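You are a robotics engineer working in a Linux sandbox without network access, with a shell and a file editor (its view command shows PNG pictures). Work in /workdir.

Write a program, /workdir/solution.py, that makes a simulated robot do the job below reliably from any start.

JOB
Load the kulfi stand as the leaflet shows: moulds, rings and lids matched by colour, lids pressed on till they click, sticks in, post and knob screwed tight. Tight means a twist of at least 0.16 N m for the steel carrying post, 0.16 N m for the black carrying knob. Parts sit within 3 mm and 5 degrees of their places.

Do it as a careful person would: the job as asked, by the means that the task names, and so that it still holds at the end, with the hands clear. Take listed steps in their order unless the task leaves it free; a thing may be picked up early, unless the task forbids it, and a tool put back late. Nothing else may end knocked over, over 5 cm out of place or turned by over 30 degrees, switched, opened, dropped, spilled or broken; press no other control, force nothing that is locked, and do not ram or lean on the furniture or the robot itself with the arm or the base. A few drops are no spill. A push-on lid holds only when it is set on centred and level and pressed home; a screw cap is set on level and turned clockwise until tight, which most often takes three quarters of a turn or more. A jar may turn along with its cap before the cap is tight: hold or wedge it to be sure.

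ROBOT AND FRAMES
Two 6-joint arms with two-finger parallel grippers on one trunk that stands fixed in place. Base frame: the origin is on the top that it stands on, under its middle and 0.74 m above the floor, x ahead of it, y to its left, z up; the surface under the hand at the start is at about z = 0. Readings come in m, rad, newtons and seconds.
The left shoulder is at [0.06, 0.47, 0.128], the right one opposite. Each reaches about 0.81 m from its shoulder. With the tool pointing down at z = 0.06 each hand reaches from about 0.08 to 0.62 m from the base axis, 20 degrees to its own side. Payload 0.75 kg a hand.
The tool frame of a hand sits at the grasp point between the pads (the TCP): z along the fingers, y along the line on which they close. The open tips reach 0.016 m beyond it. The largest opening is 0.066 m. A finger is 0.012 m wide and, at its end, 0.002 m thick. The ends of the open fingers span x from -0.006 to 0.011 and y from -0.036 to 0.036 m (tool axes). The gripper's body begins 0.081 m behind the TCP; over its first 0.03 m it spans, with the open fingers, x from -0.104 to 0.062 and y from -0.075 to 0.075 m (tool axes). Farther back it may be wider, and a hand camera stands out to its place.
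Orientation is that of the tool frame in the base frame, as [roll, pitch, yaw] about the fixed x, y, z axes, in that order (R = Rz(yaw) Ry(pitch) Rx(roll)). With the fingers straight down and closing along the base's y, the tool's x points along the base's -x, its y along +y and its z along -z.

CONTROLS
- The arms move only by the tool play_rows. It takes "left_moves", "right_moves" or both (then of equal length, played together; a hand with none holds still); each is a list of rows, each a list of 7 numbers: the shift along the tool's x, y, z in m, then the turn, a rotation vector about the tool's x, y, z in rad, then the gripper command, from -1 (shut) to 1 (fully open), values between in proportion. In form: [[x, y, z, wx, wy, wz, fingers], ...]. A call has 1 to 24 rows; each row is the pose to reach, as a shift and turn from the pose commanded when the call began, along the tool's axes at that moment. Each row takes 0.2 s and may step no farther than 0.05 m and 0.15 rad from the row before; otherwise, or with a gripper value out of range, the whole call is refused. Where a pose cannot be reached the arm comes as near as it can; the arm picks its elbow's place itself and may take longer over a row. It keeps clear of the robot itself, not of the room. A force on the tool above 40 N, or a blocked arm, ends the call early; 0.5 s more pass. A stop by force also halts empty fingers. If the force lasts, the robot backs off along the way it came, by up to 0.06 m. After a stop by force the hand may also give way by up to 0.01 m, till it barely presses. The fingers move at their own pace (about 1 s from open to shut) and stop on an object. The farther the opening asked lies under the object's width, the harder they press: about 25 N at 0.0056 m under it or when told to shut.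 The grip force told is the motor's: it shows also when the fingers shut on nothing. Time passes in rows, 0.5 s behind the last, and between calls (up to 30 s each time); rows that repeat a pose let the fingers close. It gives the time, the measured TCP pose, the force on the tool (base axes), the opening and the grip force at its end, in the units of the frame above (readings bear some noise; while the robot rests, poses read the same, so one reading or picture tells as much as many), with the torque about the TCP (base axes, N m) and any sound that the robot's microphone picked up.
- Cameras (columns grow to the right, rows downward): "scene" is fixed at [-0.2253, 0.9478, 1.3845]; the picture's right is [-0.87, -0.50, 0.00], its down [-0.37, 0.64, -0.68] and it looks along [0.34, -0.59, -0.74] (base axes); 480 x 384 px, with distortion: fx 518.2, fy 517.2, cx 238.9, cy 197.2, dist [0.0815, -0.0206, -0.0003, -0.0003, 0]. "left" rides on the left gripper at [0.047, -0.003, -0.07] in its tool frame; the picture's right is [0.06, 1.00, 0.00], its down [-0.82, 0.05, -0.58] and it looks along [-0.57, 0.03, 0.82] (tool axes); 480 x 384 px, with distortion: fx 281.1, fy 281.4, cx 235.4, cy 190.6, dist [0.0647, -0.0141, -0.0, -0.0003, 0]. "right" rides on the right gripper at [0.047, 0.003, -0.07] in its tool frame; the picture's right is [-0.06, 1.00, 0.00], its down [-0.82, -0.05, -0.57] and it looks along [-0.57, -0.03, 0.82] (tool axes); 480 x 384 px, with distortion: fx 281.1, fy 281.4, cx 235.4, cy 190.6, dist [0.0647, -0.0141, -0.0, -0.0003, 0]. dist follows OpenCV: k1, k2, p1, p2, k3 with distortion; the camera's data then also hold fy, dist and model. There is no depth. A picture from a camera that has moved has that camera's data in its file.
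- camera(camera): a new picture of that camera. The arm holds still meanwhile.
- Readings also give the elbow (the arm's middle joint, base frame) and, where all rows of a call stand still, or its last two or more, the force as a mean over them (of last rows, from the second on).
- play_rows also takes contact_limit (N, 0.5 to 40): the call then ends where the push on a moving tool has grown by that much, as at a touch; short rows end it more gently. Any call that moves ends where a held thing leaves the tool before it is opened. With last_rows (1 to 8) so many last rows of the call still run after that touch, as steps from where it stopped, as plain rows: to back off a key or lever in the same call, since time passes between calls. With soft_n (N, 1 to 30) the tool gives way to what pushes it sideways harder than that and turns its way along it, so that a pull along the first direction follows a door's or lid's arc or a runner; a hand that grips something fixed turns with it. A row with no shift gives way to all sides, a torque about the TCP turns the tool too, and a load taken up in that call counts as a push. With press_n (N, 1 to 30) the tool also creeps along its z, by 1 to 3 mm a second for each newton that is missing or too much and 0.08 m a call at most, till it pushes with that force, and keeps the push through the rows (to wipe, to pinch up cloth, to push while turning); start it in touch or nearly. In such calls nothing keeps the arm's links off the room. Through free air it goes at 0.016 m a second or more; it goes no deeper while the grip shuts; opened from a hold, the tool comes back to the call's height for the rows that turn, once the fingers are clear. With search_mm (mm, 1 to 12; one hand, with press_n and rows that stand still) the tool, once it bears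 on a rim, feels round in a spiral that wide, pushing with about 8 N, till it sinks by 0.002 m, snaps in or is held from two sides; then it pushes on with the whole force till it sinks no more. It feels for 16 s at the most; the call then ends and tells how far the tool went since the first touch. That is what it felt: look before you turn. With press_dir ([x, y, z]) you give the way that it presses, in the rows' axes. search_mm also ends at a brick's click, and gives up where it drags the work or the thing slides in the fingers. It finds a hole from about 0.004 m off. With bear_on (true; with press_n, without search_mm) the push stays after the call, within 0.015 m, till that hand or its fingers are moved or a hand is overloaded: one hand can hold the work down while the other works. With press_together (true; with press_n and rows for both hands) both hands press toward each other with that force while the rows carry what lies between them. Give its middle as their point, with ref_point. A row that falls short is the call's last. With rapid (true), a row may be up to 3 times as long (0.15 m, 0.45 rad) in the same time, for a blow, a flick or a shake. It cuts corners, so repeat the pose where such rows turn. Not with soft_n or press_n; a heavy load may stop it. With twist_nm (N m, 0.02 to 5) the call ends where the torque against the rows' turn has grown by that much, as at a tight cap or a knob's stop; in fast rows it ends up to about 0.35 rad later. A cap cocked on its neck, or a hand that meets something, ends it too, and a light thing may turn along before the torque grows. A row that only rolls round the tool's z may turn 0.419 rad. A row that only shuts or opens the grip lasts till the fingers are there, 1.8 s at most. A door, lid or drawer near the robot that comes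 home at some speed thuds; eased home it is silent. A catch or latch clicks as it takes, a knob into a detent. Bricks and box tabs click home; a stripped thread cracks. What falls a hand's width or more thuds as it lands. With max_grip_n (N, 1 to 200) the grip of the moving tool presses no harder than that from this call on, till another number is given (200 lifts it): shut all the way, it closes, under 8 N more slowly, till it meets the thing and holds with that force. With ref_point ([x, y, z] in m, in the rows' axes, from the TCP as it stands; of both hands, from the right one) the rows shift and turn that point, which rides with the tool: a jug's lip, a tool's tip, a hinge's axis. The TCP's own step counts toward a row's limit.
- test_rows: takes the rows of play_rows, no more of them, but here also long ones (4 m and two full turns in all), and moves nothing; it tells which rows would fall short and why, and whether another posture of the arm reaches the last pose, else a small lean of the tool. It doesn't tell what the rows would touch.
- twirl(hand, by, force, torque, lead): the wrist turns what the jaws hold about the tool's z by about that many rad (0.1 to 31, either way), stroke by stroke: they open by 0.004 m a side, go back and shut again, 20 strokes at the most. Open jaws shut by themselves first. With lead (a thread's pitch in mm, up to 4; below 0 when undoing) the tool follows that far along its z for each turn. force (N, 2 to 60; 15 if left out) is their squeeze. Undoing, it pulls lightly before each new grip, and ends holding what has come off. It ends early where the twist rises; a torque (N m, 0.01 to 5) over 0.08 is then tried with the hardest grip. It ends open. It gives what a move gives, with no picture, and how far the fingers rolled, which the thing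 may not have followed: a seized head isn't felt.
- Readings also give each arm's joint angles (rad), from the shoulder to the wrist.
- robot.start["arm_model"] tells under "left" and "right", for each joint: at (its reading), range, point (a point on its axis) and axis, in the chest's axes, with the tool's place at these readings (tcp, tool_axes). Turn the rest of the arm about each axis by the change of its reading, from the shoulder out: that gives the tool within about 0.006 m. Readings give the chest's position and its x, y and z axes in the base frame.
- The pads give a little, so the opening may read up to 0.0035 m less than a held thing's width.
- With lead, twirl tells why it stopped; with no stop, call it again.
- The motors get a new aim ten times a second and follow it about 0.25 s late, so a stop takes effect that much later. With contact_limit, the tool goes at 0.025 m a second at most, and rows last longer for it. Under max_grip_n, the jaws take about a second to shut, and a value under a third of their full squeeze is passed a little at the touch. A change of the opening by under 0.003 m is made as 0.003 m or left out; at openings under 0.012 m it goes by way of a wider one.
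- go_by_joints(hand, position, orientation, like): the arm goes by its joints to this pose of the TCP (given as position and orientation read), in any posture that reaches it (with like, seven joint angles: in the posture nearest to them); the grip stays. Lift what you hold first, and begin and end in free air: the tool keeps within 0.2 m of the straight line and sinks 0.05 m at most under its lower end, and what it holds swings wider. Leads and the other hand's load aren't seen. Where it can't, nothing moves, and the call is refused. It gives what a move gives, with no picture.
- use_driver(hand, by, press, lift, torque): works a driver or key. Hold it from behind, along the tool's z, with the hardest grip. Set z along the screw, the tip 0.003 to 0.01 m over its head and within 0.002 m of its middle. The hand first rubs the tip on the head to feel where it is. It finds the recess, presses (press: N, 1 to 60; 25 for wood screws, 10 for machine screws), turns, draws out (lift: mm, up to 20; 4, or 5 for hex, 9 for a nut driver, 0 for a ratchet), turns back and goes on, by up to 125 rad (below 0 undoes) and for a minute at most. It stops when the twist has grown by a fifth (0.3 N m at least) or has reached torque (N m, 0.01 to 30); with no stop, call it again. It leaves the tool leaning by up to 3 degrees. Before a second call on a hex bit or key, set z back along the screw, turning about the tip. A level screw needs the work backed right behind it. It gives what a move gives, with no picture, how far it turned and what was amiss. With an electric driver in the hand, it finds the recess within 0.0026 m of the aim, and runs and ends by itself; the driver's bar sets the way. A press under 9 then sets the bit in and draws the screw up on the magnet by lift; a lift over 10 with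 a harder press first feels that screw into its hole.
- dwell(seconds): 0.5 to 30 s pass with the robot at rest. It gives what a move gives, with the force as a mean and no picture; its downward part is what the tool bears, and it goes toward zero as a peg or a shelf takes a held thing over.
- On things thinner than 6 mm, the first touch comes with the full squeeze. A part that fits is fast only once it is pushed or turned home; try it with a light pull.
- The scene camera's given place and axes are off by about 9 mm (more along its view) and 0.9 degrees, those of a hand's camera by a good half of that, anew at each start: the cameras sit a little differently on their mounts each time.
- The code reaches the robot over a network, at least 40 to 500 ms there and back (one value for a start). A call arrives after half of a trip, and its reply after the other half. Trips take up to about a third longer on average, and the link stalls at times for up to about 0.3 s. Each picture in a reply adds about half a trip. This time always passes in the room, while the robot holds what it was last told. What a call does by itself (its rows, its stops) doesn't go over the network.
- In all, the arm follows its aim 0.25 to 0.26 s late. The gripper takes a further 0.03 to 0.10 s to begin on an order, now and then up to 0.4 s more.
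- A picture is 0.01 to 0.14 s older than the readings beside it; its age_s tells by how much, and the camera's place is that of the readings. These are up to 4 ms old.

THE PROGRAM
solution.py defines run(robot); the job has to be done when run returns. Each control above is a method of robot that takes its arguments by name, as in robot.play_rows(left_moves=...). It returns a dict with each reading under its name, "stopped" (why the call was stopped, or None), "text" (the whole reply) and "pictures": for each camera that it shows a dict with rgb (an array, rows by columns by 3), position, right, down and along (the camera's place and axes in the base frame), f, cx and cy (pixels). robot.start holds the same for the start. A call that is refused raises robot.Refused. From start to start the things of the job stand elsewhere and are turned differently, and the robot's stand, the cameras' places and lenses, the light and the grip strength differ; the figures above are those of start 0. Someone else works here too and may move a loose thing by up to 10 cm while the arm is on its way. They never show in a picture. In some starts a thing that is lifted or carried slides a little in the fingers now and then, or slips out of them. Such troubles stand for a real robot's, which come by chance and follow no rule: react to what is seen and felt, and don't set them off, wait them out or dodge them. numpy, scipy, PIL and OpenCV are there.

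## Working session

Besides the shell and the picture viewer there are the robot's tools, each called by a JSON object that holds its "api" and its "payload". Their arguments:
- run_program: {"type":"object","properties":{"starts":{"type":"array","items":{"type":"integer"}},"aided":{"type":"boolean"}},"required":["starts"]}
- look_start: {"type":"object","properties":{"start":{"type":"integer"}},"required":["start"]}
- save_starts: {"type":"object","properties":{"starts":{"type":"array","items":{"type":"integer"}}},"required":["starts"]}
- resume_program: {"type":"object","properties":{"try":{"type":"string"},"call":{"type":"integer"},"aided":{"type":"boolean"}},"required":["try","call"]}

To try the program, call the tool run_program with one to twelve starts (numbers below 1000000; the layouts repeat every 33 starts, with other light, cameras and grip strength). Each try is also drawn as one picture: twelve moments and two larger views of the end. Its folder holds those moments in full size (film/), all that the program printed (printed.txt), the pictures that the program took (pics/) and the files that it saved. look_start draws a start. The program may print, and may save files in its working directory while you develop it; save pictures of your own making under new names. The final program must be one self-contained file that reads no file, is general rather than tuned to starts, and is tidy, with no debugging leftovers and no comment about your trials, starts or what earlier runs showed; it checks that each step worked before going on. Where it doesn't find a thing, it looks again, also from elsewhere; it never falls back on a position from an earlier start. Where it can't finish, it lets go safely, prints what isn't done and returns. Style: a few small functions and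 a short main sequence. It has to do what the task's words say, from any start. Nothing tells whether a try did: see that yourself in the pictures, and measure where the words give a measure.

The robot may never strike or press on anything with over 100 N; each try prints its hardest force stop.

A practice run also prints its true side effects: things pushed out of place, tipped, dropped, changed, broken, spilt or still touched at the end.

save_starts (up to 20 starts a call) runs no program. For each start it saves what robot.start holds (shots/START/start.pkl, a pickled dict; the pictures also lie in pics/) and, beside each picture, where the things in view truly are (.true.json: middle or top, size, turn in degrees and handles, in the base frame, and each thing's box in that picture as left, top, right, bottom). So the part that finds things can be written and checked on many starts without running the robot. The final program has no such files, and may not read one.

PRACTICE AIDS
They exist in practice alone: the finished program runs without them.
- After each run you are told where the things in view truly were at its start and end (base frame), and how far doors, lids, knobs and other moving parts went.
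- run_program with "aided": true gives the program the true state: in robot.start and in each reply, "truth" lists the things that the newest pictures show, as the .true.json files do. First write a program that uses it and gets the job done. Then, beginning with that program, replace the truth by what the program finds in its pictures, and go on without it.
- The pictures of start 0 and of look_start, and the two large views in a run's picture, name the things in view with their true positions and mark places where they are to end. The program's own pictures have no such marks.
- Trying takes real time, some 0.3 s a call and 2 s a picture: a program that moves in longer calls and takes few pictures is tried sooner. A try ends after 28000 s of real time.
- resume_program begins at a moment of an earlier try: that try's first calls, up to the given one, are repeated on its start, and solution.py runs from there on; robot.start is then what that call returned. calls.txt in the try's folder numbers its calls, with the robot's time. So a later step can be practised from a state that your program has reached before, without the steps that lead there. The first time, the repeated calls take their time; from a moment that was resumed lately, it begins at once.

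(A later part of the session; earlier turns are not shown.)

```bash
cd /workdir; cat src/a_head.py src/b_arm.py
```

```text
"""Load the kulfi stand: moulds, lids, sticks, post and knob.

Both arms first calibrate their joints and hand cameras on the stand's six rings. Every part is then found by
fitting its outline in the hand pictures, measured again in the fingers, put in its place and checked there.
"""
import contextlib
import copy
import itertools

import cv2
import numpy as np
from scipy.optimize import least_squares
from scipy.spatial.transform import Rotation

UP = np.array([0.0, 0.0, 1.0])
COLOURS = ("red", "yellow", "green", "blue", "orange", "purple")  # anticlockwise round the stand


class Trouble(Exception):
    """A step did not work."""


class OutOfReach(Trouble):
    """An arm cannot get where a step needs it."""


# ---------------------------------------------------------------- poses (4 x 4 matrices)

def pose(position=(0, 0, 0), turn=(0, 0, 0)):
    T = np.eye(4)
    T[:3, :3] = cv2.Rodrigues(np.asarray(turn, float))[0]
    T[:3, 3] = position
    return T


def twist(x):
    return pose(x[:3], x[3:6])


def untwist(T):
    return np.r_[T[:3, 3], Rotation.from_matrix(T[:3, :3]).as_rotvec()]


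def inv(T):
    return np.linalg.inv(T)


def apply(T, points):
    return np.asarray(points) @ T[:3, :3].T + T[:3, 3]


def shifted(T, by):
    return pose(by) @ T


def norm(v):
    return np.linalg.norm(v, axis=-1)


def unit(v):
    return v / np.maximum(norm(v), 1e-12)[..., None]


def heading(angle):
    return np.stack([np.cos(angle), np.sin(angle), np.zeros_like(angle)], axis=-1)


def wrap(angle):
    return (angle + np.pi) % (2 * np.pi) - np.pi


def tool_pose(position, yaw, lean=0.0, roll=0.0):
    """Fingers down, the camera looking toward yaw, the fingers leaning that way by lean."""
    return pose(position, (0, 0, yaw)) @ pose(turn=(0, -lean, 0)) @ pose(turn=(roll, 0, 0)) @ np.diag([-1.0, 1, -1, 1])


def lean_of(T):
    return float(np.arccos(np.clip(T[2, 2], -1, 1)))


# ---------------------------------------------------------------- the arms

JOINTS = [0, 1, 3, 4, 5, 6]
FRICTION = np.array([[4.7, 0, 5, 4, 3, 7], [0, 26, 12, 0, 18, 0]]) * 1e-3  # rad a joint trails its aim; more per m of lever
SAG = np.array([0, 36, 25, 30, 20, 0]) * 1e-3  # rad it hangs below its aim, per m of lever
JERK = np.array([0, 0, 0.4, 0, 0.6, 0])  # the share of its friction that a joint makes up by itself in a small step
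STIFFNESS = np.array([63.0, 200.0, 230.0, 15.0, 82.0, 8.0])  # N m per rad
WIDEST = 0.066
REACH = 0.597  # shoulder to wrist, with the elbow still a little bent
MAST = np.array([-0.01, 0, 0.06, 0.5])  # x, y, radius, top
HAND_CORNERS = list(itertools.product((-0.104, -0.02, 0.07), (-0.075, 0, 0.075), (-0.081, -0.14))) + [(0, -0.036, 0.016), (0, 0.036, 0.016)]


def paces(rows):
    """Shares of a way that takes about that many rows, starting and ending gently."""
    steps = np.ones(1) if rows < 0.4 else np.r_[0.5, np.ones(int(rows)), 0.5]
    return np.cumsum(steps) / steps.sum()


class Arm:
    """One arm. Poses are true ones: the readings corrected by the calibration."""

    def __init__(self, robot, name):
        self.robot, self.name, self.reading = robot, name, robot.start
        model = robot.start["arm_model"][name]
        chest = np.array(robot.start["chest position"])
        self.rest = np.array(model["at"])[JOINTS]
        self.limits = np.array(model["range"])[JOINTS]
        self.points = np.array(model["point"])[JOINTS] + chest
        self.axes = unit(np.array(model["axis"])[JOINTS])
        self.rest_tool = pose(model["tcp"] + chest, Rotation.from_matrix(np.transpose(model["tool_axes"])).as_rotvec())
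        self.shoulder = self.points[1]
        self.hand_length = norm(self.rest_tool[:3, 3] - self.points[4])
        self.side = np.sign(self.shoulder[1])
        self.mount = inv(self.read_tool()) @ camera_pose(robot.start["pictures"][name])
        self.errors = np.zeros(12)  # six joint offsets, then the camera's shift and turn on its mount
        self.aim = self.joints() - self.slack(self.joints())[0]
        self.opening = WIDEST
        self.balance = None
        self.load, self.held = None, None  # the part in the fingers and its pose in the tool frame
        self.sounds = ""

    def forward(self, q):
        """The tool's pose and the Jacobian."""
        T, points, axes = np.eye(4), [], []
        for point, axis, angle in zip(self.points, self.axes, q - self.rest):
            points.append(apply(T, point))
            axes.append(T[:3, :3] @ axis)
            step = pose(turn=axis * angle)
            step[:3, 3] = point - step[:3, :3] @ point
            T = T @ step
        T = T @ self.rest_tool
        return T, np.vstack([np.cross(axes, T[:3, 3] - np.array(points)).T, np.transpose(axes)])

    def stretch(self, T):
        return norm(T[:3, 3] - self.hand_length * T[:3, 2] - self.shoulder)

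    def roomy(self, T):
        """Whether hand and wrist keep their distance from the arm's own foot and from the camera mast."""
        if norm(apply(T, HAND_CORNERS)[:, :2] - MAST[:2]).min() < MAST[2] + 0.025:
            return False
        wrist = T[:3, 3] - self.hand_length * T[:3, 2] - self.shoulder
        askew = norm(untwist(inv(tool_pose(T[:3, 3], self.bearing(T[:3, 3]))) @ T)[3:])
        needed = 0.138 + min(0.25 * askew, 0.085 if T[2, 3] < 0.08 else 0.035)
        return norm(wrist[:2]) > 0.09 and norm(wrist) > 0.17 and norm(T[:2, 3] - self.shoulder[:2]) > needed

    def slack(self, q):
        """How far each joint sags from its aim in that posture, and how far it sticks either way."""
        lever = self.forward(q)[1][2]
        return -SAG * lever, FRICTION[0] + FRICTION[1] * np.abs(lever)

    def bearing(self, position):
        return np.arctan2(position[1] - self.shoulder[1], position[0] - self.shoulder[0])

    def solve(self, T, near=None):
        """The joint readings at which the tool is truly at T, or None. A straight wrist gives a little in angle."""
        if self.stretch(T) > REACH + 0.006:
            return None
        waist = self.bearing(T[:3, 3] - self.hand_length * T[:3, 2])
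        q = np.array([self.axes[0, 2] * waist, 0.1, 1.2, 0, 0.8, 0] if near is None else near)
        weight, calm = np.array([1, 1, 1, 0.1, 0.1, 0.1]), np.array([0, 0, 0, 1e-5, 0, 0])
        for _ in range(60):
            now, J = self.forward(q + self.errors[:6])
            miss, J = np.r_[T[:3, 3] - now[:3, 3], untwist(T @ inv(now))[3:]], J * weight[:, None]
            step = np.linalg.solve(J.T @ J + np.diag(calm + 1e-5), J.T @ (miss * weight) - calm * q)
            q = q + step / max(1.0, np.abs(step).max() / 0.3)
            if np.abs(step).max() < 1e-4:
                break
        inside = (q > self.limits[:, 0] + 0.04).all() and (q < self.limits[:, 1] - 0.04).all()
        return q if inside and norm(miss[:3]) < 3e-4 and norm(miss[3:]) < 0.06 else None

    def value(self, key):
        return np.array(self.reading[f"{self.name}_{key}"])

    def joints(self):
        return self.value("joint angles")[JOINTS]

    def read_tool(self):
        return pose(self.value("position"), Rotation.from_euler("xyz", self.value("orientation")).as_rotvec())

    def tool(self, q=None):
        """The tool's pose now, or at joints near the present ones."""
        now = self.joints()
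        return self.forward((now if q is None else q) + self.errors[:6])[0] @ inv(self.forward(now)[0]) @ self.read_tool()

    def rows_for(self, a, b):
        step = untwist(inv(self.forward(a)[0]) @ self.forward(b)[0])
        return 1 + int(max(norm(step[:3]) / 0.046, norm(step[3:]) / 0.142))

    def play(self, aims, touching=False, **options):
        """Sends joint aims as rows; tells why the arm was stopped, if it was. In free air, learns where its aim lies."""
        aims = [q for a, b in zip([self.aim, *aims], aims) for q in np.linspace(a, b, self.rows_for(a, b) + 1)[1:]]
        for first in range(0, len(aims), 24):
            back, batch, expected = inv(self.forward(self.aim)[0]), aims[first:first + 24], self.joints()
            rows = [[*untwist(back @ self.forward(q)[0]).tolist(), 2 * self.opening / WIDEST - 1] for q in batch]
            self.reading = self.robot.play_rows(**{self.name + "_moves": rows}, **options)
            self.sounds += self.reading.get("heard", "")
            if self.reading["stopped"]:
                self.aim = self.joints()
                return self.reading["stopped"]
            for aim in batch:
                sag, stick = self.slack(aim)
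                expected = np.clip(expected, aim + sag - stick, aim + sag + stick)
            self.aim = batch[-1] + (0 if touching else 0.6 * (self.joints() - expected))
        return None

    def line(self, B, step, start=None):
        """Joint readings, a row apart, on the straight way to B; None if out of reach."""
        q = self.joints() if start is None else start
        A, path = self.forward(q + self.errors[:6])[0], []
        way = untwist(inv(A) @ B)
        for share in paces(max(norm(way[:3]) / step, norm(way[3:]) / 0.09)):
            q = self.solve(A @ twist(share * way), q)
            if q is None:
                return None
            path.append(q)
        return path

    def swing(self, goal, start=None):
        """Joint readings, a row apart, on the straight way in joint space."""
        start = self.joints() if start is None else start
        fine = [self.forward(q)[0] for q in np.linspace(start, goal, 9)]
        moves = np.array([untwist(inv(a) @ b) for a, b in zip(fine, fine[1:])])
        rows = max(8 * norm(moves[:, :3]).max() / 0.036, 8 * norm(moves[:, 3:]).max() / 0.11, np.abs(goal - start).max() / 0.15)
        return [start + share * (goal - start) for share in paces(rows)]

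    def follow(self, path, **options):
        """Goes along a path, each joint's aim leading it by its friction."""
        if path is None:
            raise OutOfReach(f"the {self.name} arm cannot reach")
        aims, last = [], self.joints()
        lead = self.aim - last + self.slack(last)[0]
        for q in path:
            going, (sag, stick) = np.abs(q - last) > 0.0015, self.slack(q)
            lead = np.where(going, np.sign(q - last) * stick, lead)
            aims.append(q + lead - sag)
            last = np.where(going, q, last)
        return self.play(aims, **options)

    def move(self, T, step=0.025, **options):
        if self.follow(self.line(T, step), **options):
            raise Trouble(f"the {self.name} hand met something or lost its load")

    def go(self, T):
        goal = self.solve(T)
        return self.follow(None if goal is None else self.swing(goal))

    def sunk(self, T, point):
        """The joints as they are, but the shoulder turned till that point of the tool is as high as T puts it."""
        q = self.joints()
        for _ in range(3):
            now = apply(self.tool(q), point)
            q[1] += (apply(T, point)[2] - now[2]) / (apply(self.tool(q + [0, 1e-3, 0, 0, 0, 0]), point) - now)[2] * 1e-3
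        return q

    def settle(self, T, point, within, ahead=False, tries=10):
        """Corrects until that point of the tool lies where T puts it; or, ahead, will do so once the shoulder sinks."""
        for attempt in range(tries + 1):
            q = self.sunk(T, point) if ahead else self.joints()
            miss = apply(T, point) - apply(self.tool(q), point)
            if norm(miss * [1, 1, 0.6]) < within * (1 + 0.15 * attempt) or attempt == tries:
                return miss
            change = self.correction(q, T, point, ahead)
            sag, stick = self.slack(self.joints())
            self.play([np.where(change != 0, self.joints() + change + np.sign(change) * stick * (1 - JERK) - sag, self.aim)])

    def correction(self, q, T, point, ahead):
        """A small step from q toward T that moves as few joints as it can."""
        now, J = self.tool(q), self.forward(q + self.errors[:6])[1]
        J[:3] += np.cross(J[3:].T, apply(now, point) - now[:3, 3]).T
        weight = np.array([1, 1, 0 if ahead else 0.6, 0.04, 0.04, 0.02])
        miss = np.r_[apply(T, point) - apply(now, point), untwist(T @ inv(now))[3:]] * weight
        J, best = J * weight[:, None], (np.inf, None)
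        for used in itertools.product((False, True), repeat=6):
            part = J * used
            change = np.linalg.solve(part.T @ part + 2e-4 * np.eye(6), part.T @ miss)
            cost = norm(miss - J @ change) ** 2 + 0.002 ** 2 * (part ** 2).sum()
            if any(used) and not (ahead and used[1]) and cost < best[0]:
                best = cost, change
        return best[1]

    def over(self, T, gap):
        """The pose from which the shoulder alone sinks the tool by gap to T."""
        q = self.solve(T, self.joints())
        if q is None:
            raise OutOfReach(f"the {self.name} arm cannot reach")
        q[1] += gap / self.forward(q)[1][2, 1]
        return self.forward(q + self.errors[:6])[0]

    def sink(self, T, point, step=0.003, **options):
        """Lowers that point to the height T gives it by the shoulder alone, which moves it straight down."""
        start, goal = self.joints(), self.sunk(T, point)
        rows = norm(self.tool(goal)[:3, 3] - self.tool()[:3, 3]) / step
        return self.follow([start + share * (goal - start) for share in paces(rows)], touching=True, **options)

    def press(self, force, rows=5):
        """Changes the downward push at the pads by that much, bending the aim as the load will bend the joints."""
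        bend = self.forward(self.joints() + self.errors[:6])[1][2] * -force / STIFFNESS
        shares = np.r_[np.arange(1, rows + 1) / rows, 1]
        return self.play([self.aim + share * bend for share in shares], touching=True)

    def ease(self):
        """Takes away whatever push the arm still exerts."""
        return self.play(np.linspace(self.aim, self.joints() - self.slack(self.joints())[0], 4)[1:], touching=True)

    def twist_felt(self):
        """The torque against a clockwise turn of the tool, joint friction included."""
        torques = [self.robot.dwell(seconds=0.5)[self.name + "_torque"] for _ in range(2)] + [self.value("torque")]
        return -float(np.mean(torques, axis=0) @ self.read_tool()[:3, 2])

    def set_fingers(self, opening, **options):
        self.opening = float(np.clip(opening, 0, WIDEST))
        self.play([self.aim], touching=True, **options)
        return float(self.value("width"))

    def look(self):
        return View(self.robot.camera(camera=self.name)["pictures"][self.name], self)
```

```bash
cd /workdir; cat src/c_vis.py
```

```text
# ---------------------------------------------------------------- pictures and outlines

TABLE_COLOUR = np.array([160.0, 126.0, 114.0])
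PAINTS = {  # hue from, to; saturation from, to; brightness from, to; after white balance on the table
    "red": (-14, 10, 0.52, 1, 35, 999),
    "orange": (12, 30, 0.70, 1, 75, 999),
    "yellow": (33, 58, 0.60, 1, 50, 999),
    "green": (80, 155, 0.25, 1, 25, 999),
    "blue": (198, 238, 0.27, 1, 30, 999),
    "purple": (255, 330, 0.25, 1, 28, 999),
    "kulfi": (29, 52, 0.30, 0.60, 70, 999),
    "white": (-30, 330, 0, 0.20, 115, 999),
    "black": (-30, 330, 0, 0.40, 0, 58),
    "grey": (-30, 330, 0, 0.17, 0, 120),
    "steel": (-30, 330, 0, 0.21, 62, 999),
    "dull": (-30, 330, 0, 0.23, 30, 999),
    "wood": (18, 36, 0.45, 0.75, 55, 190),
    "table": (-2, 22, 0.20, 0.40, 85, 215),
}
ANY = ("any",)  # one paint all over, of no particular colour
FINGER_OUTLINE = np.array([(10, -1.2, 15), (-3, -1.2, 15), (-25, -1, -60), (-25, 100, -60), (3, 100, 15), (3, 32, 15)]) * 1e-3


def camera_pose(picture):
    axes = np.transpose([picture["right"], picture["down"], picture["along"]])
    return pose(picture["position"], Rotation.from_matrix(axes).as_rotvec())


def sample(image, pixels, outside=0):
    pixels = np.asarray(pixels, np.float32)
    return cv2.remap(image, pixels[..., 0], pixels[..., 1], cv2.INTER_LINEAR, borderValue=outside)


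class View:
    """A hand camera's picture, with the camera's true pose and the things that may hide others in it."""

    def __init__(self, picture, arm):
        self.arm, self.lens, self.q = arm, picture, arm.joints()
        self.given = inv(arm.forward(self.q)[0]) @ camera_pose(picture)
        self.width = float(arm.value("width"))
        self.update()
        self.rgb = cv2.GaussianBlur(picture["rgb"].astype(np.float32), (0, 0), 0.7)
        self.rgb *= self.white_balance()
        self.hsv = cv2.cvtColor(self.rgb, cv2.COLOR_RGB2HSV)
        self.hsv[..., 0] = (self.hsv[..., 0] + 30) % 360 - 30
        self.masks, self.things = {}, []
        self.clear = self.beside_fingers()

    def update(self):
        """Takes the poses of tool and camera from the arm's calibration as it stands now."""
        T, self.jacobian = self.arm.forward(self.q + self.arm.errors[:6])
        self.tool = T @ self.given @ inv(self.arm.mount)
        self.camera = T @ self.given @ twist(self.arm.errors[6:])

    def white_balance(self):
        """Channel gains that give the table its usual colour; kept from earlier where little table shows."""
        pixels = self.rgb[::4, ::4].reshape(-1, 3) + 1
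        tint, usual = np.log(pixels[:, ::2] / pixels[:, 1:2]), np.log(TABLE_COLOUR[::2] / TABLE_COLOUR[1])
        centre = usual if self.arm.balance is None else usual - np.log(self.arm.balance[::2] / self.arm.balance[1])
        for spread in (0.14, 0.1, 0.07, 0.05) if self.arm.balance is None else (0.05,):
            table = (norm(tint - centre) < spread) & (pixels[:, 1] > 60)
            centre = np.median(tint[table], axis=0) if table.any() else centre
        if table.mean() > 0.15:
            self.arm.balance = (TABLE_COLOUR / np.median(pixels[table], axis=0)).astype(np.float32)
        return 1.0 if self.arm.balance is None else self.arm.balance

    def beside_fingers(self):
        """1 where the picture is not taken up by the fingers."""
        clear = np.ones(self.rgb.shape[:2], np.float32)
        for side in (-1, 1):
            corners = self.project(apply(self.tool, (FINGER_OUTLINE + [0, self.width / 2, 0]) * [1, side, 1]))
            cv2.fillPoly(clear, [np.round(corners).astype(np.int32)], 0)
        return clear

    def mask(self, *paints):
        for paint in paints:
            if paint not in self.masks:
                low, high = np.reshape(PAINTS[paint], (3, 2)).T
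                self.masks[paint] = ((self.hsv >= low) & (self.hsv <= high)).all(axis=2).astype(np.float32)
        return np.maximum.reduce([self.masks[paint] for paint in paints]) * self.clear

    def project(self, points):
        local = (np.asarray(points) - self.camera[:3, 3]) @ self.camera[:3, :3]
        flat = local[..., :2] / np.maximum(local[..., 2:], 1e-3)
        r2, lens = np.minimum((flat ** 2).sum(-1, keepdims=True), 2.0), self.lens
        flat = flat * (1 + lens["dist"][0] * r2 + lens["dist"][1] * r2 ** 2)
        return flat * [lens["f"], lens["fy"]] + [lens["cx"], lens["cy"]]

    def edges(self, paints, pixels, normals, span):
        """Where the paints end (with none, the sharpest edge) along each normal, to a fraction of a pixel; and which were found."""
        steps = np.arange(-span - 6, span + 6.1, 0.5)
        line = pixels[:, None] + normals[:, None] * steps[:, None]
        rgb, clear = sample(self.rgb, line), sample(self.clear, line) > 0.99

        def at(values, offset):
            return values[:, 12 + offset:len(steps) - 12 + offset]

        before, slope, after = (norm(at(rgb, i + 1) - at(rgb, i - 1)) for i in (-1, 0, 1))
        score = slope * (slope >= before) * (slope >= after) * at(clear, -5) * at(clear, 5)
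        score *= np.exp(-0.5 * (steps[12:-12] / span) ** 2)
        if paints and paints != ANY:
            inside = sample(self.mask(*paints), line)
            score *= np.maximum.reduce([at(inside, -3), at(inside, -5), 0.7 * at(inside, -8), 0.5 * at(inside, -12)])
            score *= 1 - np.minimum(at(inside, 3), at(inside, 6))
        best = np.arange(len(score)), score.argmax(axis=1)
        a, b, c = before[best], slope[best], after[best]
        offset = steps[best[1] + 12] + 0.25 * (a - c) / np.minimum(a - 2 * b + c, -1e-6)
        found = score[best] > 2.5
        return pixels + normals * np.where(found, offset, 0)[:, None], found


class Cone:
    """A round piece of a thing, or a hole: radii r0 and r1 at heights z0 and z1. With paints None it only hides others."""

    def __init__(self, paints, z0, r0, z1, r1, hole=False, at=(0, 0, 0)):
        self.paints, self.z0, self.r0, self.z1, self.r1, self.hole, self.at = paints, z0, r0, z1, r1, hole, np.array(at)

    def outline(self, eye):
        """Points of the outline as seen from eye, the direction it runs in, and the way out of the material."""
        eye, slope = eye - self.at, (self.r1 - self.r0) / (self.z1 - self.z0)
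        out = heading(np.linspace(0, 2 * np.pi, 48 if self.r1 > 0.01 else 20, endpoint=False))
        level = self.r0 + slope * (eye[2] - self.z0)
        low = ((out @ eye > level) != self.hole) == (eye[2] > (self.z0 + self.z1) / 2)
        points = out * np.where(low, self.r0, self.r1)[:, None] + np.outer(np.where(low, self.z0, self.z1), UP)
        along = np.cross(UP, out)
        if not self.hole and norm(eye[:2]) > abs(level):
            share = np.linspace(0, 1, int((self.z1 - self.z0) / 0.003) + 2)[1:-1, None]
            for sign in (-1, 1):
                way = heading(np.arctan2(eye[1], eye[0]) + sign * np.arccos(level / norm(eye[:2])))
                a, b = way * self.r0 + UP * self.z0, way * self.r1 + UP * self.z1
                points, out = np.vstack([points, a + share * (b - a)]), np.vstack([out, 0 * share + way])
                along = np.vstack([along, 0 * share + unit(b - a)])
        return points + self.at, along, (slope * UP - out if self.hole else out - slope * UP)

    def covers(self, eye, points, paints):
        """Which of the points this piece hides; if it has their paints, also those it stands behind."""
        share = np.linspace(0, 1, 12)[:, None]
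        far = (self.z0 + share * (self.z1 - self.z0) - eye[2]) / (points[:, 2] - eye[2] + 1e-9)
        across = (eye - self.at)[:2] + far[..., None] * (points - eye)[:, :2]
        within = norm(across) < self.r0 + share * (self.r1 - self.r0) - 1e-4
        return (within & (far > 0) & ((far < 1) | (self.paints == paints != ()))).any(axis=0)


class Edge:
    """A straight edge that hides nothing and is never hidden."""

    paints, hole = (), True

    def __init__(self, a, b):
        self.points = np.linspace(a, b, 20)[2:-2]

    def outline(self, eye):
        along = np.gradient(self.points, axis=0)
        return self.points, unit(along), unit(np.cross(along, self.points - eye))


def trace(view, shape, T, span, others):
    """Pairs the shape's outline with edges in the picture: model points, edge pixels, normals, and how many should show."""
    eye, pieces, shown = apply(inv(T), view.camera[:3, 3]), [(np.zeros((0, 3)), np.zeros((0, 2)), np.zeros((0, 2)))], 0
    for cone in (cone for cone in shape if cone.paints is not None):
        points, along, out = cone.outline(eye)
        bare = sample(view.clear, view.project(apply(T, points))[None])[0] > 0.99
        for cones, S in [(shape * (not cone.hole), np.eye(4))] + [(cones, inv(P) @ T) for cones, P in others]:
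            for other in cones:
                if other is not cone and not other.hole and bare.any():
                    bare &= ~other.covers(apply(S, eye), apply(S, points), () if cone.hole else cone.paints)
        if bare.any():
            points, along, out = points[bare], along[bare], out[bare]
            pixels = view.project(apply(T, points))
            normals = unit(view.project(apply(T, points + 1e-5 * along)) - pixels)[:, ::-1] * [1, -1]
            normals *= np.sign(((view.project(apply(T, points + 1e-5 * out)) - pixels) * normals).sum(1))[:, None]
            edge, found = view.edges(cone.paints, pixels, normals, span)
            shown += len(points)
            pieces.append((points[found], edge[found], normals[found]))
    return (*(np.concatenate(x) for x in zip(*pieces)), shown)


class Fit:
    """A shape's pose fitted to its outline in some views.

    play: how far each freedom may give, turning about the height pivot. own: the things that the shape stands for.
    """

    def __init__(self, views, shape, T, play, spans=(8, 5, 3, 2), pivot=0.0, own=()):
        play, x = np.maximum(play, 1e-7), np.zeros(6)
        before, after = T @ pose(pivot * UP), pose(-pivot * UP)

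        def misses(x):
            S = before @ twist(x) @ after
            return np.concatenate([((view.project(apply(S, points)) - edge) * normals).sum(1)
                                   for view, (points, edge, normals, _) in zip(views, traces)])

        for span in spans:
            traces = [trace(view, shape, before @ twist(x) @ after, span,
                            [(thing.body, P) for thing, P in view.things if thing not in own]) for view in views]
            for scale in (span / 2, span / 4, span / 5):
                miss = misses(x)
                J = np.transpose([(misses(x + d) - miss) / 1e-6 for d in 1e-6 * np.eye(6)])
                weight = 1 / (1 + (miss / scale) ** 2)
                self.information = J.T @ (J * weight[:, None])
                x = x - np.linalg.solve(self.information + np.diag(play ** -2.0), J.T @ (miss * weight) + x / play ** 2)
        self.shape, self.pose, self.change = shape, before @ twist(x) @ after, x
        self.count = int((np.abs(misses(x)) < 0.4 * spans[-1]).sum())
        self.share = self.count / max(1, sum(t[3] for t in traces))
```

```bash
cd /workdir; cat src/d_stand.py src/e_parts.py
```

```text
# ---------------------------------------------------------------- the stand and the calibration

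RING_SPREAD, RING_TOP = 0.068, 0.047
RING_PLACES = dict(zip(COLOURS, RING_SPREAD * heading(np.arange(6) * np.pi / 3)))
RINGS = [Cone((colour,), RING_TOP - 0.0074, r0, RING_TOP, r1, hole, at) for colour, at in RING_PLACES.items()
         for r0, r1, hole in ((0.0248, 0.0248, False), (0.0177, 0.0183, True))]
PAD_CORNERS = np.array([(8.3, 33.27, 16), (-2.2, 33.27, 16), (-7.3, 33.27, -14)]) * 1e-3
PAD_EDGES = [Edge(a * side, b * side) for a, b in zip(PAD_CORNERS, PAD_CORNERS[1:]) for side in ([1, 1, 1], [1, -1, 1])]
ERROR_SIZES = np.r_[0.025, 0.01, 0.01, 0.06, 0.04, 0.07, [0.007] * 3, [0.01] * 3]
CELL = 0.003


def floor_grid(centre, half, height):
    """A level square of points, CELL apart, indexed by x and then y."""
    steps = np.arange(-half, half + 1e-9, CELL)
    return np.stack(np.meshgrid(steps + centre[0], steps + centre[1], [height], indexing="ij"), axis=-1)[:, :, 0]


def band(inner, outer):
    """A kernel that averages over the ring between two radii."""
    steps = np.arange(-int(outer / CELL), int(outer / CELL) + 1) * CELL
    radius = np.hypot(*np.meshgrid(steps, steps))
    kernel = ((radius >= inner) & (radius <= outer)).astype(np.float32)
    return kernel / kernel.sum()


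def colour_pattern(view, near, half, heights):
    """Where the six colours best lie round a middle, each at its height: that pose, and each colour's point and pixel."""
    grid, pixels, scores = floor_grid(near, half + 0.1, 0), [], []
    for colour, height in zip(COLOURS, heights):
        pixels.append(view.project(grid + height * UP))
        flat, hollow = sample(view.mask(colour), pixels[-1]), 0.3 * (height < RING_TOP)
        scores.append(cv2.filter2D(flat, -1, band(0.017, 0.026)) - hollow * cv2.filter2D(flat, -1, band(0, 0.012)))
    slack = [cv2.dilate(score, np.ones((5, 5))) + 0.2 * score for score in scores]
    best = (2, None, None)
    for yaw in np.radians(np.arange(0, 360, 5)):
        cells = np.round(RING_SPREAD * heading(yaw + np.arange(6) * np.pi / 3)[:, :2] / CELL).astype(int)
        total = sum(np.roll(score, -cell, axis=(0, 1)) for score, cell in zip(slack, cells))[33:-33, 33:-33]
        if total.max() > best[0]:
            middle = np.add(np.unravel_index(total.argmax(), total.shape), 33)
            best = total.max(), pose(grid[tuple(middle)], (0, 0, yaw)), middle + cells
    if best[1] is None:
        return None, []
    pairs = []
    for score, pixel, (i, j), place, height in zip(scores, pixels, best[2], RING_PLACES.values(), heights):
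        patch = score[i - 4:i + 5, j - 4:j + 5]
        if patch.max() > 0.4:
            pairs.append((place + height * UP, pixel[i - 4:i + 5, j - 4:j + 5][np.unravel_index(patch.argmax(), patch.shape)]))
    return best[1], pairs


def spot_stand(view, near, half, heights, play):
    """The stand's rough pose in one view, from the pattern of its colours; or None."""
    start, pairs = colour_pattern(view, near, half, heights)
    if len(pairs) < 3:
        return None
    model, seen = map(np.array, zip(*pairs))
    x = least_squares(lambda x: np.r_[(view.project(apply(start @ twist(x), model)) - seen).ravel(), x / play],
                      np.zeros(6), loss="soft_l1", f_scale=2, x_scale=play).x
    return start @ twist(x)


def sight_stand(view, near, half):
    """The empty stand fitted in one view with all six freedoms, or None."""
    rough = spot_stand(view, near, half, [RING_TOP - 0.003] * 6, np.r_[0.03, 0.03, 0.015, 0.06, 0.06, 0.2] / 2)
    if rough is not None:
        fit = Fit([view], RINGS, rough, np.r_[[0.03] * 3, [0.15] * 3], spans=(6, 5, 4, 3, 2))
        if fit.count > 170 and fit.share > 0.5:
            return fit
    return None


def sight_fingers(views):
    """The open fingers fitted in what the views have in common."""
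    view = copy.copy(views[0])
    view.rgb, view.clear = np.median([view.rgb for view in views], axis=0), np.ones_like(view.clear)
    fit = Fit([view], PAD_EDGES, view.tool, np.r_[[0.004] * 3, [0.008] * 3], spans=(14, 8, 4, 2))
    note("fingers", fit.count, (fit.change * 1e3).round(2))
    return view, fit, inv(view.camera) @ fit.pose


def motion_of(T, point):
    """Turns a small shift of a point and turn about it, in base axes, into a twist of the frame T."""
    R, lever = T[:3, :3].T, np.cross(np.eye(3), T[:3, 3] - point).T
    return np.block([[R, R @ lever], [np.zeros((3, 3)), R]])


def adjust(arms, sightings):
    """Fits the arms' errors and the stand's place to the sightings; gives the stand's pose and each misfit."""
    prior = np.r_[np.tile(ERROR_SIZES, len(arms)), 1, 1, 1] ** -2.0
    first = sightings[0][1].pose
    stand = pose(first[:3, 3] * [1, 1, 0], (0, 0, np.arctan2(first[1, 0], first[0, 0])))
    for round_ in range(12):
        H, misfits = np.diag(prior), []
        gradient = prior * np.r_[np.concatenate([arm.errors for arm in arms]), 0, 0, 0]
        for view, fit, seen in sightings:
            view.update()
            J, first_column = np.zeros((6, len(prior))), 12 * arms.index(view.arm)
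            J[:, first_column + 6:first_column + 12] = motion_of(seen, np.zeros(3))
            target, noise = view.tool, (0.00005, 0.01)
            if fit.shape is RINGS:
                J[:, first_column:first_column + 6] = motion_of(stand, view.tool[:3, 3]) @ view.jacobian
                J[[0, 1, 5], [-3, -2, -1]] = -1
                target, noise = stand, (0.0004, 0.001)
            weight = inv(0.25 * inv(fit.information) + np.diag(np.repeat(noise, 3) ** 2))
            miss = untwist(inv(target) @ view.camera @ seen)
            misfits.append(np.sqrt(miss @ weight @ miss))
            weight /= 1 + (misfits[-1] / 5) ** 2 * (round_ > 2)
            H, gradient = H + J.T @ weight @ J, gradient + J.T @ weight @ miss
        step = -np.linalg.solve(H, gradient)
        for arm, change in zip(arms, step[:-3].reshape(-1, 12)):
            arm.errors = arm.errors + change
        stand = stand @ pose((step[-3], step[-2], 0), (0, 0, step[-1]))
    return stand, np.array(misfits)


def eye_on(arm, point, distance, yaw, lean, roll=0.0, ray=(-0.24, 0, 0.97)):
    """The tool pose whose camera sees the point along that ray (tool axes), yaw counted from the shoulder."""
    T = tool_pose((0, 0, 0), arm.bearing(point) + yaw, lean, roll)
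    return shifted(T, point - apply(T, arm.mount[:3, 3] + distance * np.array(ray)))


def park(arm):
    place = arm.shoulder * [1, 1, 0] + [0.3, 0.04 * arm.side, 0.27]
    arm.go(tool_pose(place, arm.bearing(place), 0.15))


def find_stand(arm):
    """Looks over the middle of the table until the stand shows."""
    for x, y in ((0.33, 0), (0.25, 0.08), (0.41, 0.08), (0.41, -0.08), (0.25, -0.08), (0.17, 0)):
        arm.go(eye_on(arm, np.array([x, y, 0.0]), 0.42, 0, 0.3))
        view = arm.look()
        fit = sight_stand(view, (x, y), 0.2)
        if fit:
            return view, fit, inv(view.camera) @ fit.pose
    raise Trouble("the stand is nowhere to be seen")


def calibration_poses(arm, centre):
    """Views of the stand from wrist postures that differ as much as the reach allows."""
    for yaw, lean, roll in ((0, 0.75, 0), (0.6, 0.5, 0.3), (1.4, 0.3, 0.1), (0.7, 0.2, -0.35), (0, -0.25, 0),
                            (-0.7, 0.2, 0.35), (-1.4, 0.3, -0.1), (-0.6, 0.5, -0.3), (0, 0.3, 0)):
        for extra, distance in itertools.product(np.arange(0, 0.7, 0.07), (0.25, 0.29, 0.33, 0.38)):
            T = eye_on(arm, centre + RING_TOP * UP, distance, yaw, lean, roll)
            T = pose(centre) @ pose(turn=-extra * heading(arm.bearing(centre) + np.pi / 2)) @ pose(-centre) @ T
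            if T[2, 3] > 0.185 and arm.stretch(T) < REACH - 0.005 and arm.solve(T) is not None:
                yield T
                break


def calibrate(arms):
    """Calibrates both arms on the stand and gives the stand's pose."""
    sightings = []
    park(arms[1])
    for arm in arms:
        sightings.append(find_stand(arm))
        stand, misfit = adjust(arms, sightings)
        for T in calibration_poses(arm, stand[:3, 3]):
            arm.go(T)
            view = arm.look()
            fit = sight_stand(view, stand[:2, 3], 0.07)
            if fit:
                sightings.append((view, fit, inv(view.camera) @ fit.pose))
                stand, misfit = adjust(arms, sightings)
            note("calib", arm.name, fit and (fit.count, round(fit.share, 2)), stand[:2, 3], misfit.round(1))
        sightings.append(sight_fingers([view for view, *_ in sightings if view.arm is arm]))
        stand, misfit = adjust(arms, sightings)
        note("calib", misfit.round(1))
        park(arm)
    return stand



# ---------------------------------------------------------------- the parts and how to find them

PITCH = 0.00125 / (2 * np.pi)  # m per rad


def lathed(paints, *profile):
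    """The cones of a round thing, from its heights and radii in mm."""
    profile = np.array(profile) * 1e-3
    return [Cone(paints, *a, *b) for a, b in zip(profile, profile[1:])]


class Part:
    """A round part; its frame is at the middle of its foot. A probe: a height, two radii, paints, and if they show there."""

    usual_lean, held_shape, wobble, sway, stands, rest = 0.2, None, 0.0, 0.06, True, 0.0
    sight = (-0.13, 0, 0.99)  # the line of sight that passes the part when it is held

    def __init__(self, name, host=None, seat=(0, 0, 0)):
        self.name, self.host, self.seat = name, host, pose(seat)
        self.found, self.done, self.misses = None, False, 0

    @property
    def pose(self):
        return self.host.pose @ self.seat if self.done else self.found

    @property
    def place(self):
        return self.host.pose @ self.seat

    @property
    def body(self):
        return self.held_shape or self.shape

    def awkwardness(self, lean):
        return 1.5 * abs(lean - self.usual_lean)

    def point(self, height):
        return apply(self.pose, height * UP)


class Stand(Part):
    height, radius, shape = 0.05, 0.098, RINGS[::2]

    def __init__(self, found):
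        super().__init__("stand")
        self.found = found


class Mould(Part):
    height, radius, grip, width, depth, entry = 0.095, 0.0215, 0.077, 0.0415, 0.05, 0.039
    rest = 0.003

    def __init__(self, colour, stand):
        super().__init__(colour + " mould", stand, RING_PLACES[colour] + 0.0085 * UP)
        self.colour, paints = colour, (colour,)
        self.shape = lathed(paints, (0, 13), (72, 21.15), (95, 21.05))
        self.shape.append(Cone(paints, 0.0867, 0.0197, 0.095, 0.0195, hole=True))
        self.probes = [(0.091, 0.006, 0.013, ("kulfi",), True), (0.098, 0.018, 0.0225, paints, True),
                       (0.055, 0, 0.013, (colour, "kulfi"), True)]


class Lid(Part):
    height, radius, grip, width, depth, entry = 0.014, 0.0245, 0.011, 0.049, 0.02, 0.008
    sway = 0.015

    def __init__(self, mould):
        super().__init__(mould.colour + " lid", mould, 0.0867 * UP)
        self.colour, paints = mould.colour, (mould.colour,)
        self.shape = lathed(paints, (0, 24.2), (14, 24.5))
        self.probes = [(0.01, 0.014, 0.022, paints, True), (0.012, 0.007, 0.014, paints, True),
                       (0.01, 0.03, 0.036, paints, False)]


class Stick(Part):
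    height, radius, grip, width, depth, entry = 0.089, 0.0075, 0.071, 0.0128, 0.035, 0.052
    wobble, sway, stands, rest = 0.03, 0.02, False, 0.0065

    def __init__(self, lid):
        super().__init__(lid.colour + " mould's stick", lid, -0.038 * UP)
        shaft, handle = [(0, 0.4), (3.3, 2.7), (51.6, 2.7)], [(51.7, 7.6), (54, 7.6), (54.1, 6.6), (85.1, 6.6), (89, 4.5)]
        self.shape = lathed(("dull",), *shaft, *handle) + lathed(None, (-1, 12), (28, 12))
        self.held_shape = lathed(ANY, *shaft, *handle)
        self.probes = [(0.091, 0, 0.004, ("white",), True), (0.065, 0, 0.004, ("white",), True),
                       (0.078, 0.018, 0.024, ("white",), False), (0.026, 0.012, 0.024, ("wood",), True)]


class Screwed(Part):
    """A part that goes down a thread of that length."""

    usual_lean, thread, turned = 0.0, 0.0, 0.0

    @property
    def rise(self):
        return max(0.0, self.thread - self.turned * PITCH)


class Post(Screwed):
    height, radius, grip, width, depth, entry = 0.119, 0.0135, 0.094, 0.026, 0.025, 0.016
    stands, rest, thread = False, 0.003, 0.005

    def __init__(self, stand):
        super().__init__("post", stand, 0.0524 * UP)
        self.shape = lathed(("steel",), (104.5, 13.2), (105, 13.2))
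        self.held_shape = (lathed(("dull",), (104.5, 13.2), (105, 13.2)) + lathed((), (18.7, 12), (18.9, 12))
                           + lathed((), (24.2, 6.8), (24.4, 6.8)) + lathed(None, (106, 4), (119, 4))
                           + lathed(None, (25.5, 6.6), (50, 6.6), (86, 6.6), (86.1, 13.2), (103, 13.2)))
        self.probes = [(0.111, 0, 0.011, ("steel",), True), (0.111, 0.019, 0.025, ("steel",), False),
                       (0.026, 0.015, 0.03, ("wood",), True), (0.026, 0.056, 0.065, ("wood",), False)]


class Knob(Screwed):
    height, radius, grip, width, depth, entry = 0.024, 0.017, 0.011, 0.0335, 0.02, 0.014
    sway, thread = 0.01, 0.011

    def __init__(self, post):
        super().__init__("knob", post, 0.105 * UP)
        self.shape = lathed(ANY, (0, 16.9), (21.6, 16.9), (23.6, 15))
        self.probes = [(0.018, 0, 0.015, ("black", "grey"), True), (0.015, 0.026, 0.033, ("table", "wood"), True),
                       (0.015, 0.024, 0.03, ("black", "grey"), False)]


def likely_places(part, views, centre, half):
    """The places where the views best match the part's probes, with their scores, best first."""
    floor, total, seen = floor_grid(centre, half, 0), 0, 0
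    for view in views:
        match, shown = 1, 1
        for height, inner, outer, paints, wanted in part.probes:
            pixels = view.project(floor + height * UP)
            share = cv2.filter2D(sample(view.mask(*paints), pixels), -1, band(inner, outer))
            match, shown = match * (share if wanted else 1 - share), shown * sample(view.clear, pixels)
        weight = cv2.erode(shown, np.ones((9, 9))) * norm(floor - view.camera[:3, 3]) ** -4
        total, seen = total + weight * match, seen + weight
    score = (total / (seen + 8)).astype(np.float32)
    peaks = (score == cv2.dilate(score, np.ones((15, 15)))) & (score > 0.05)
    order = np.argsort(-score[peaks])
    return list(zip(floor[peaks][order], score[peaks][order]))
```

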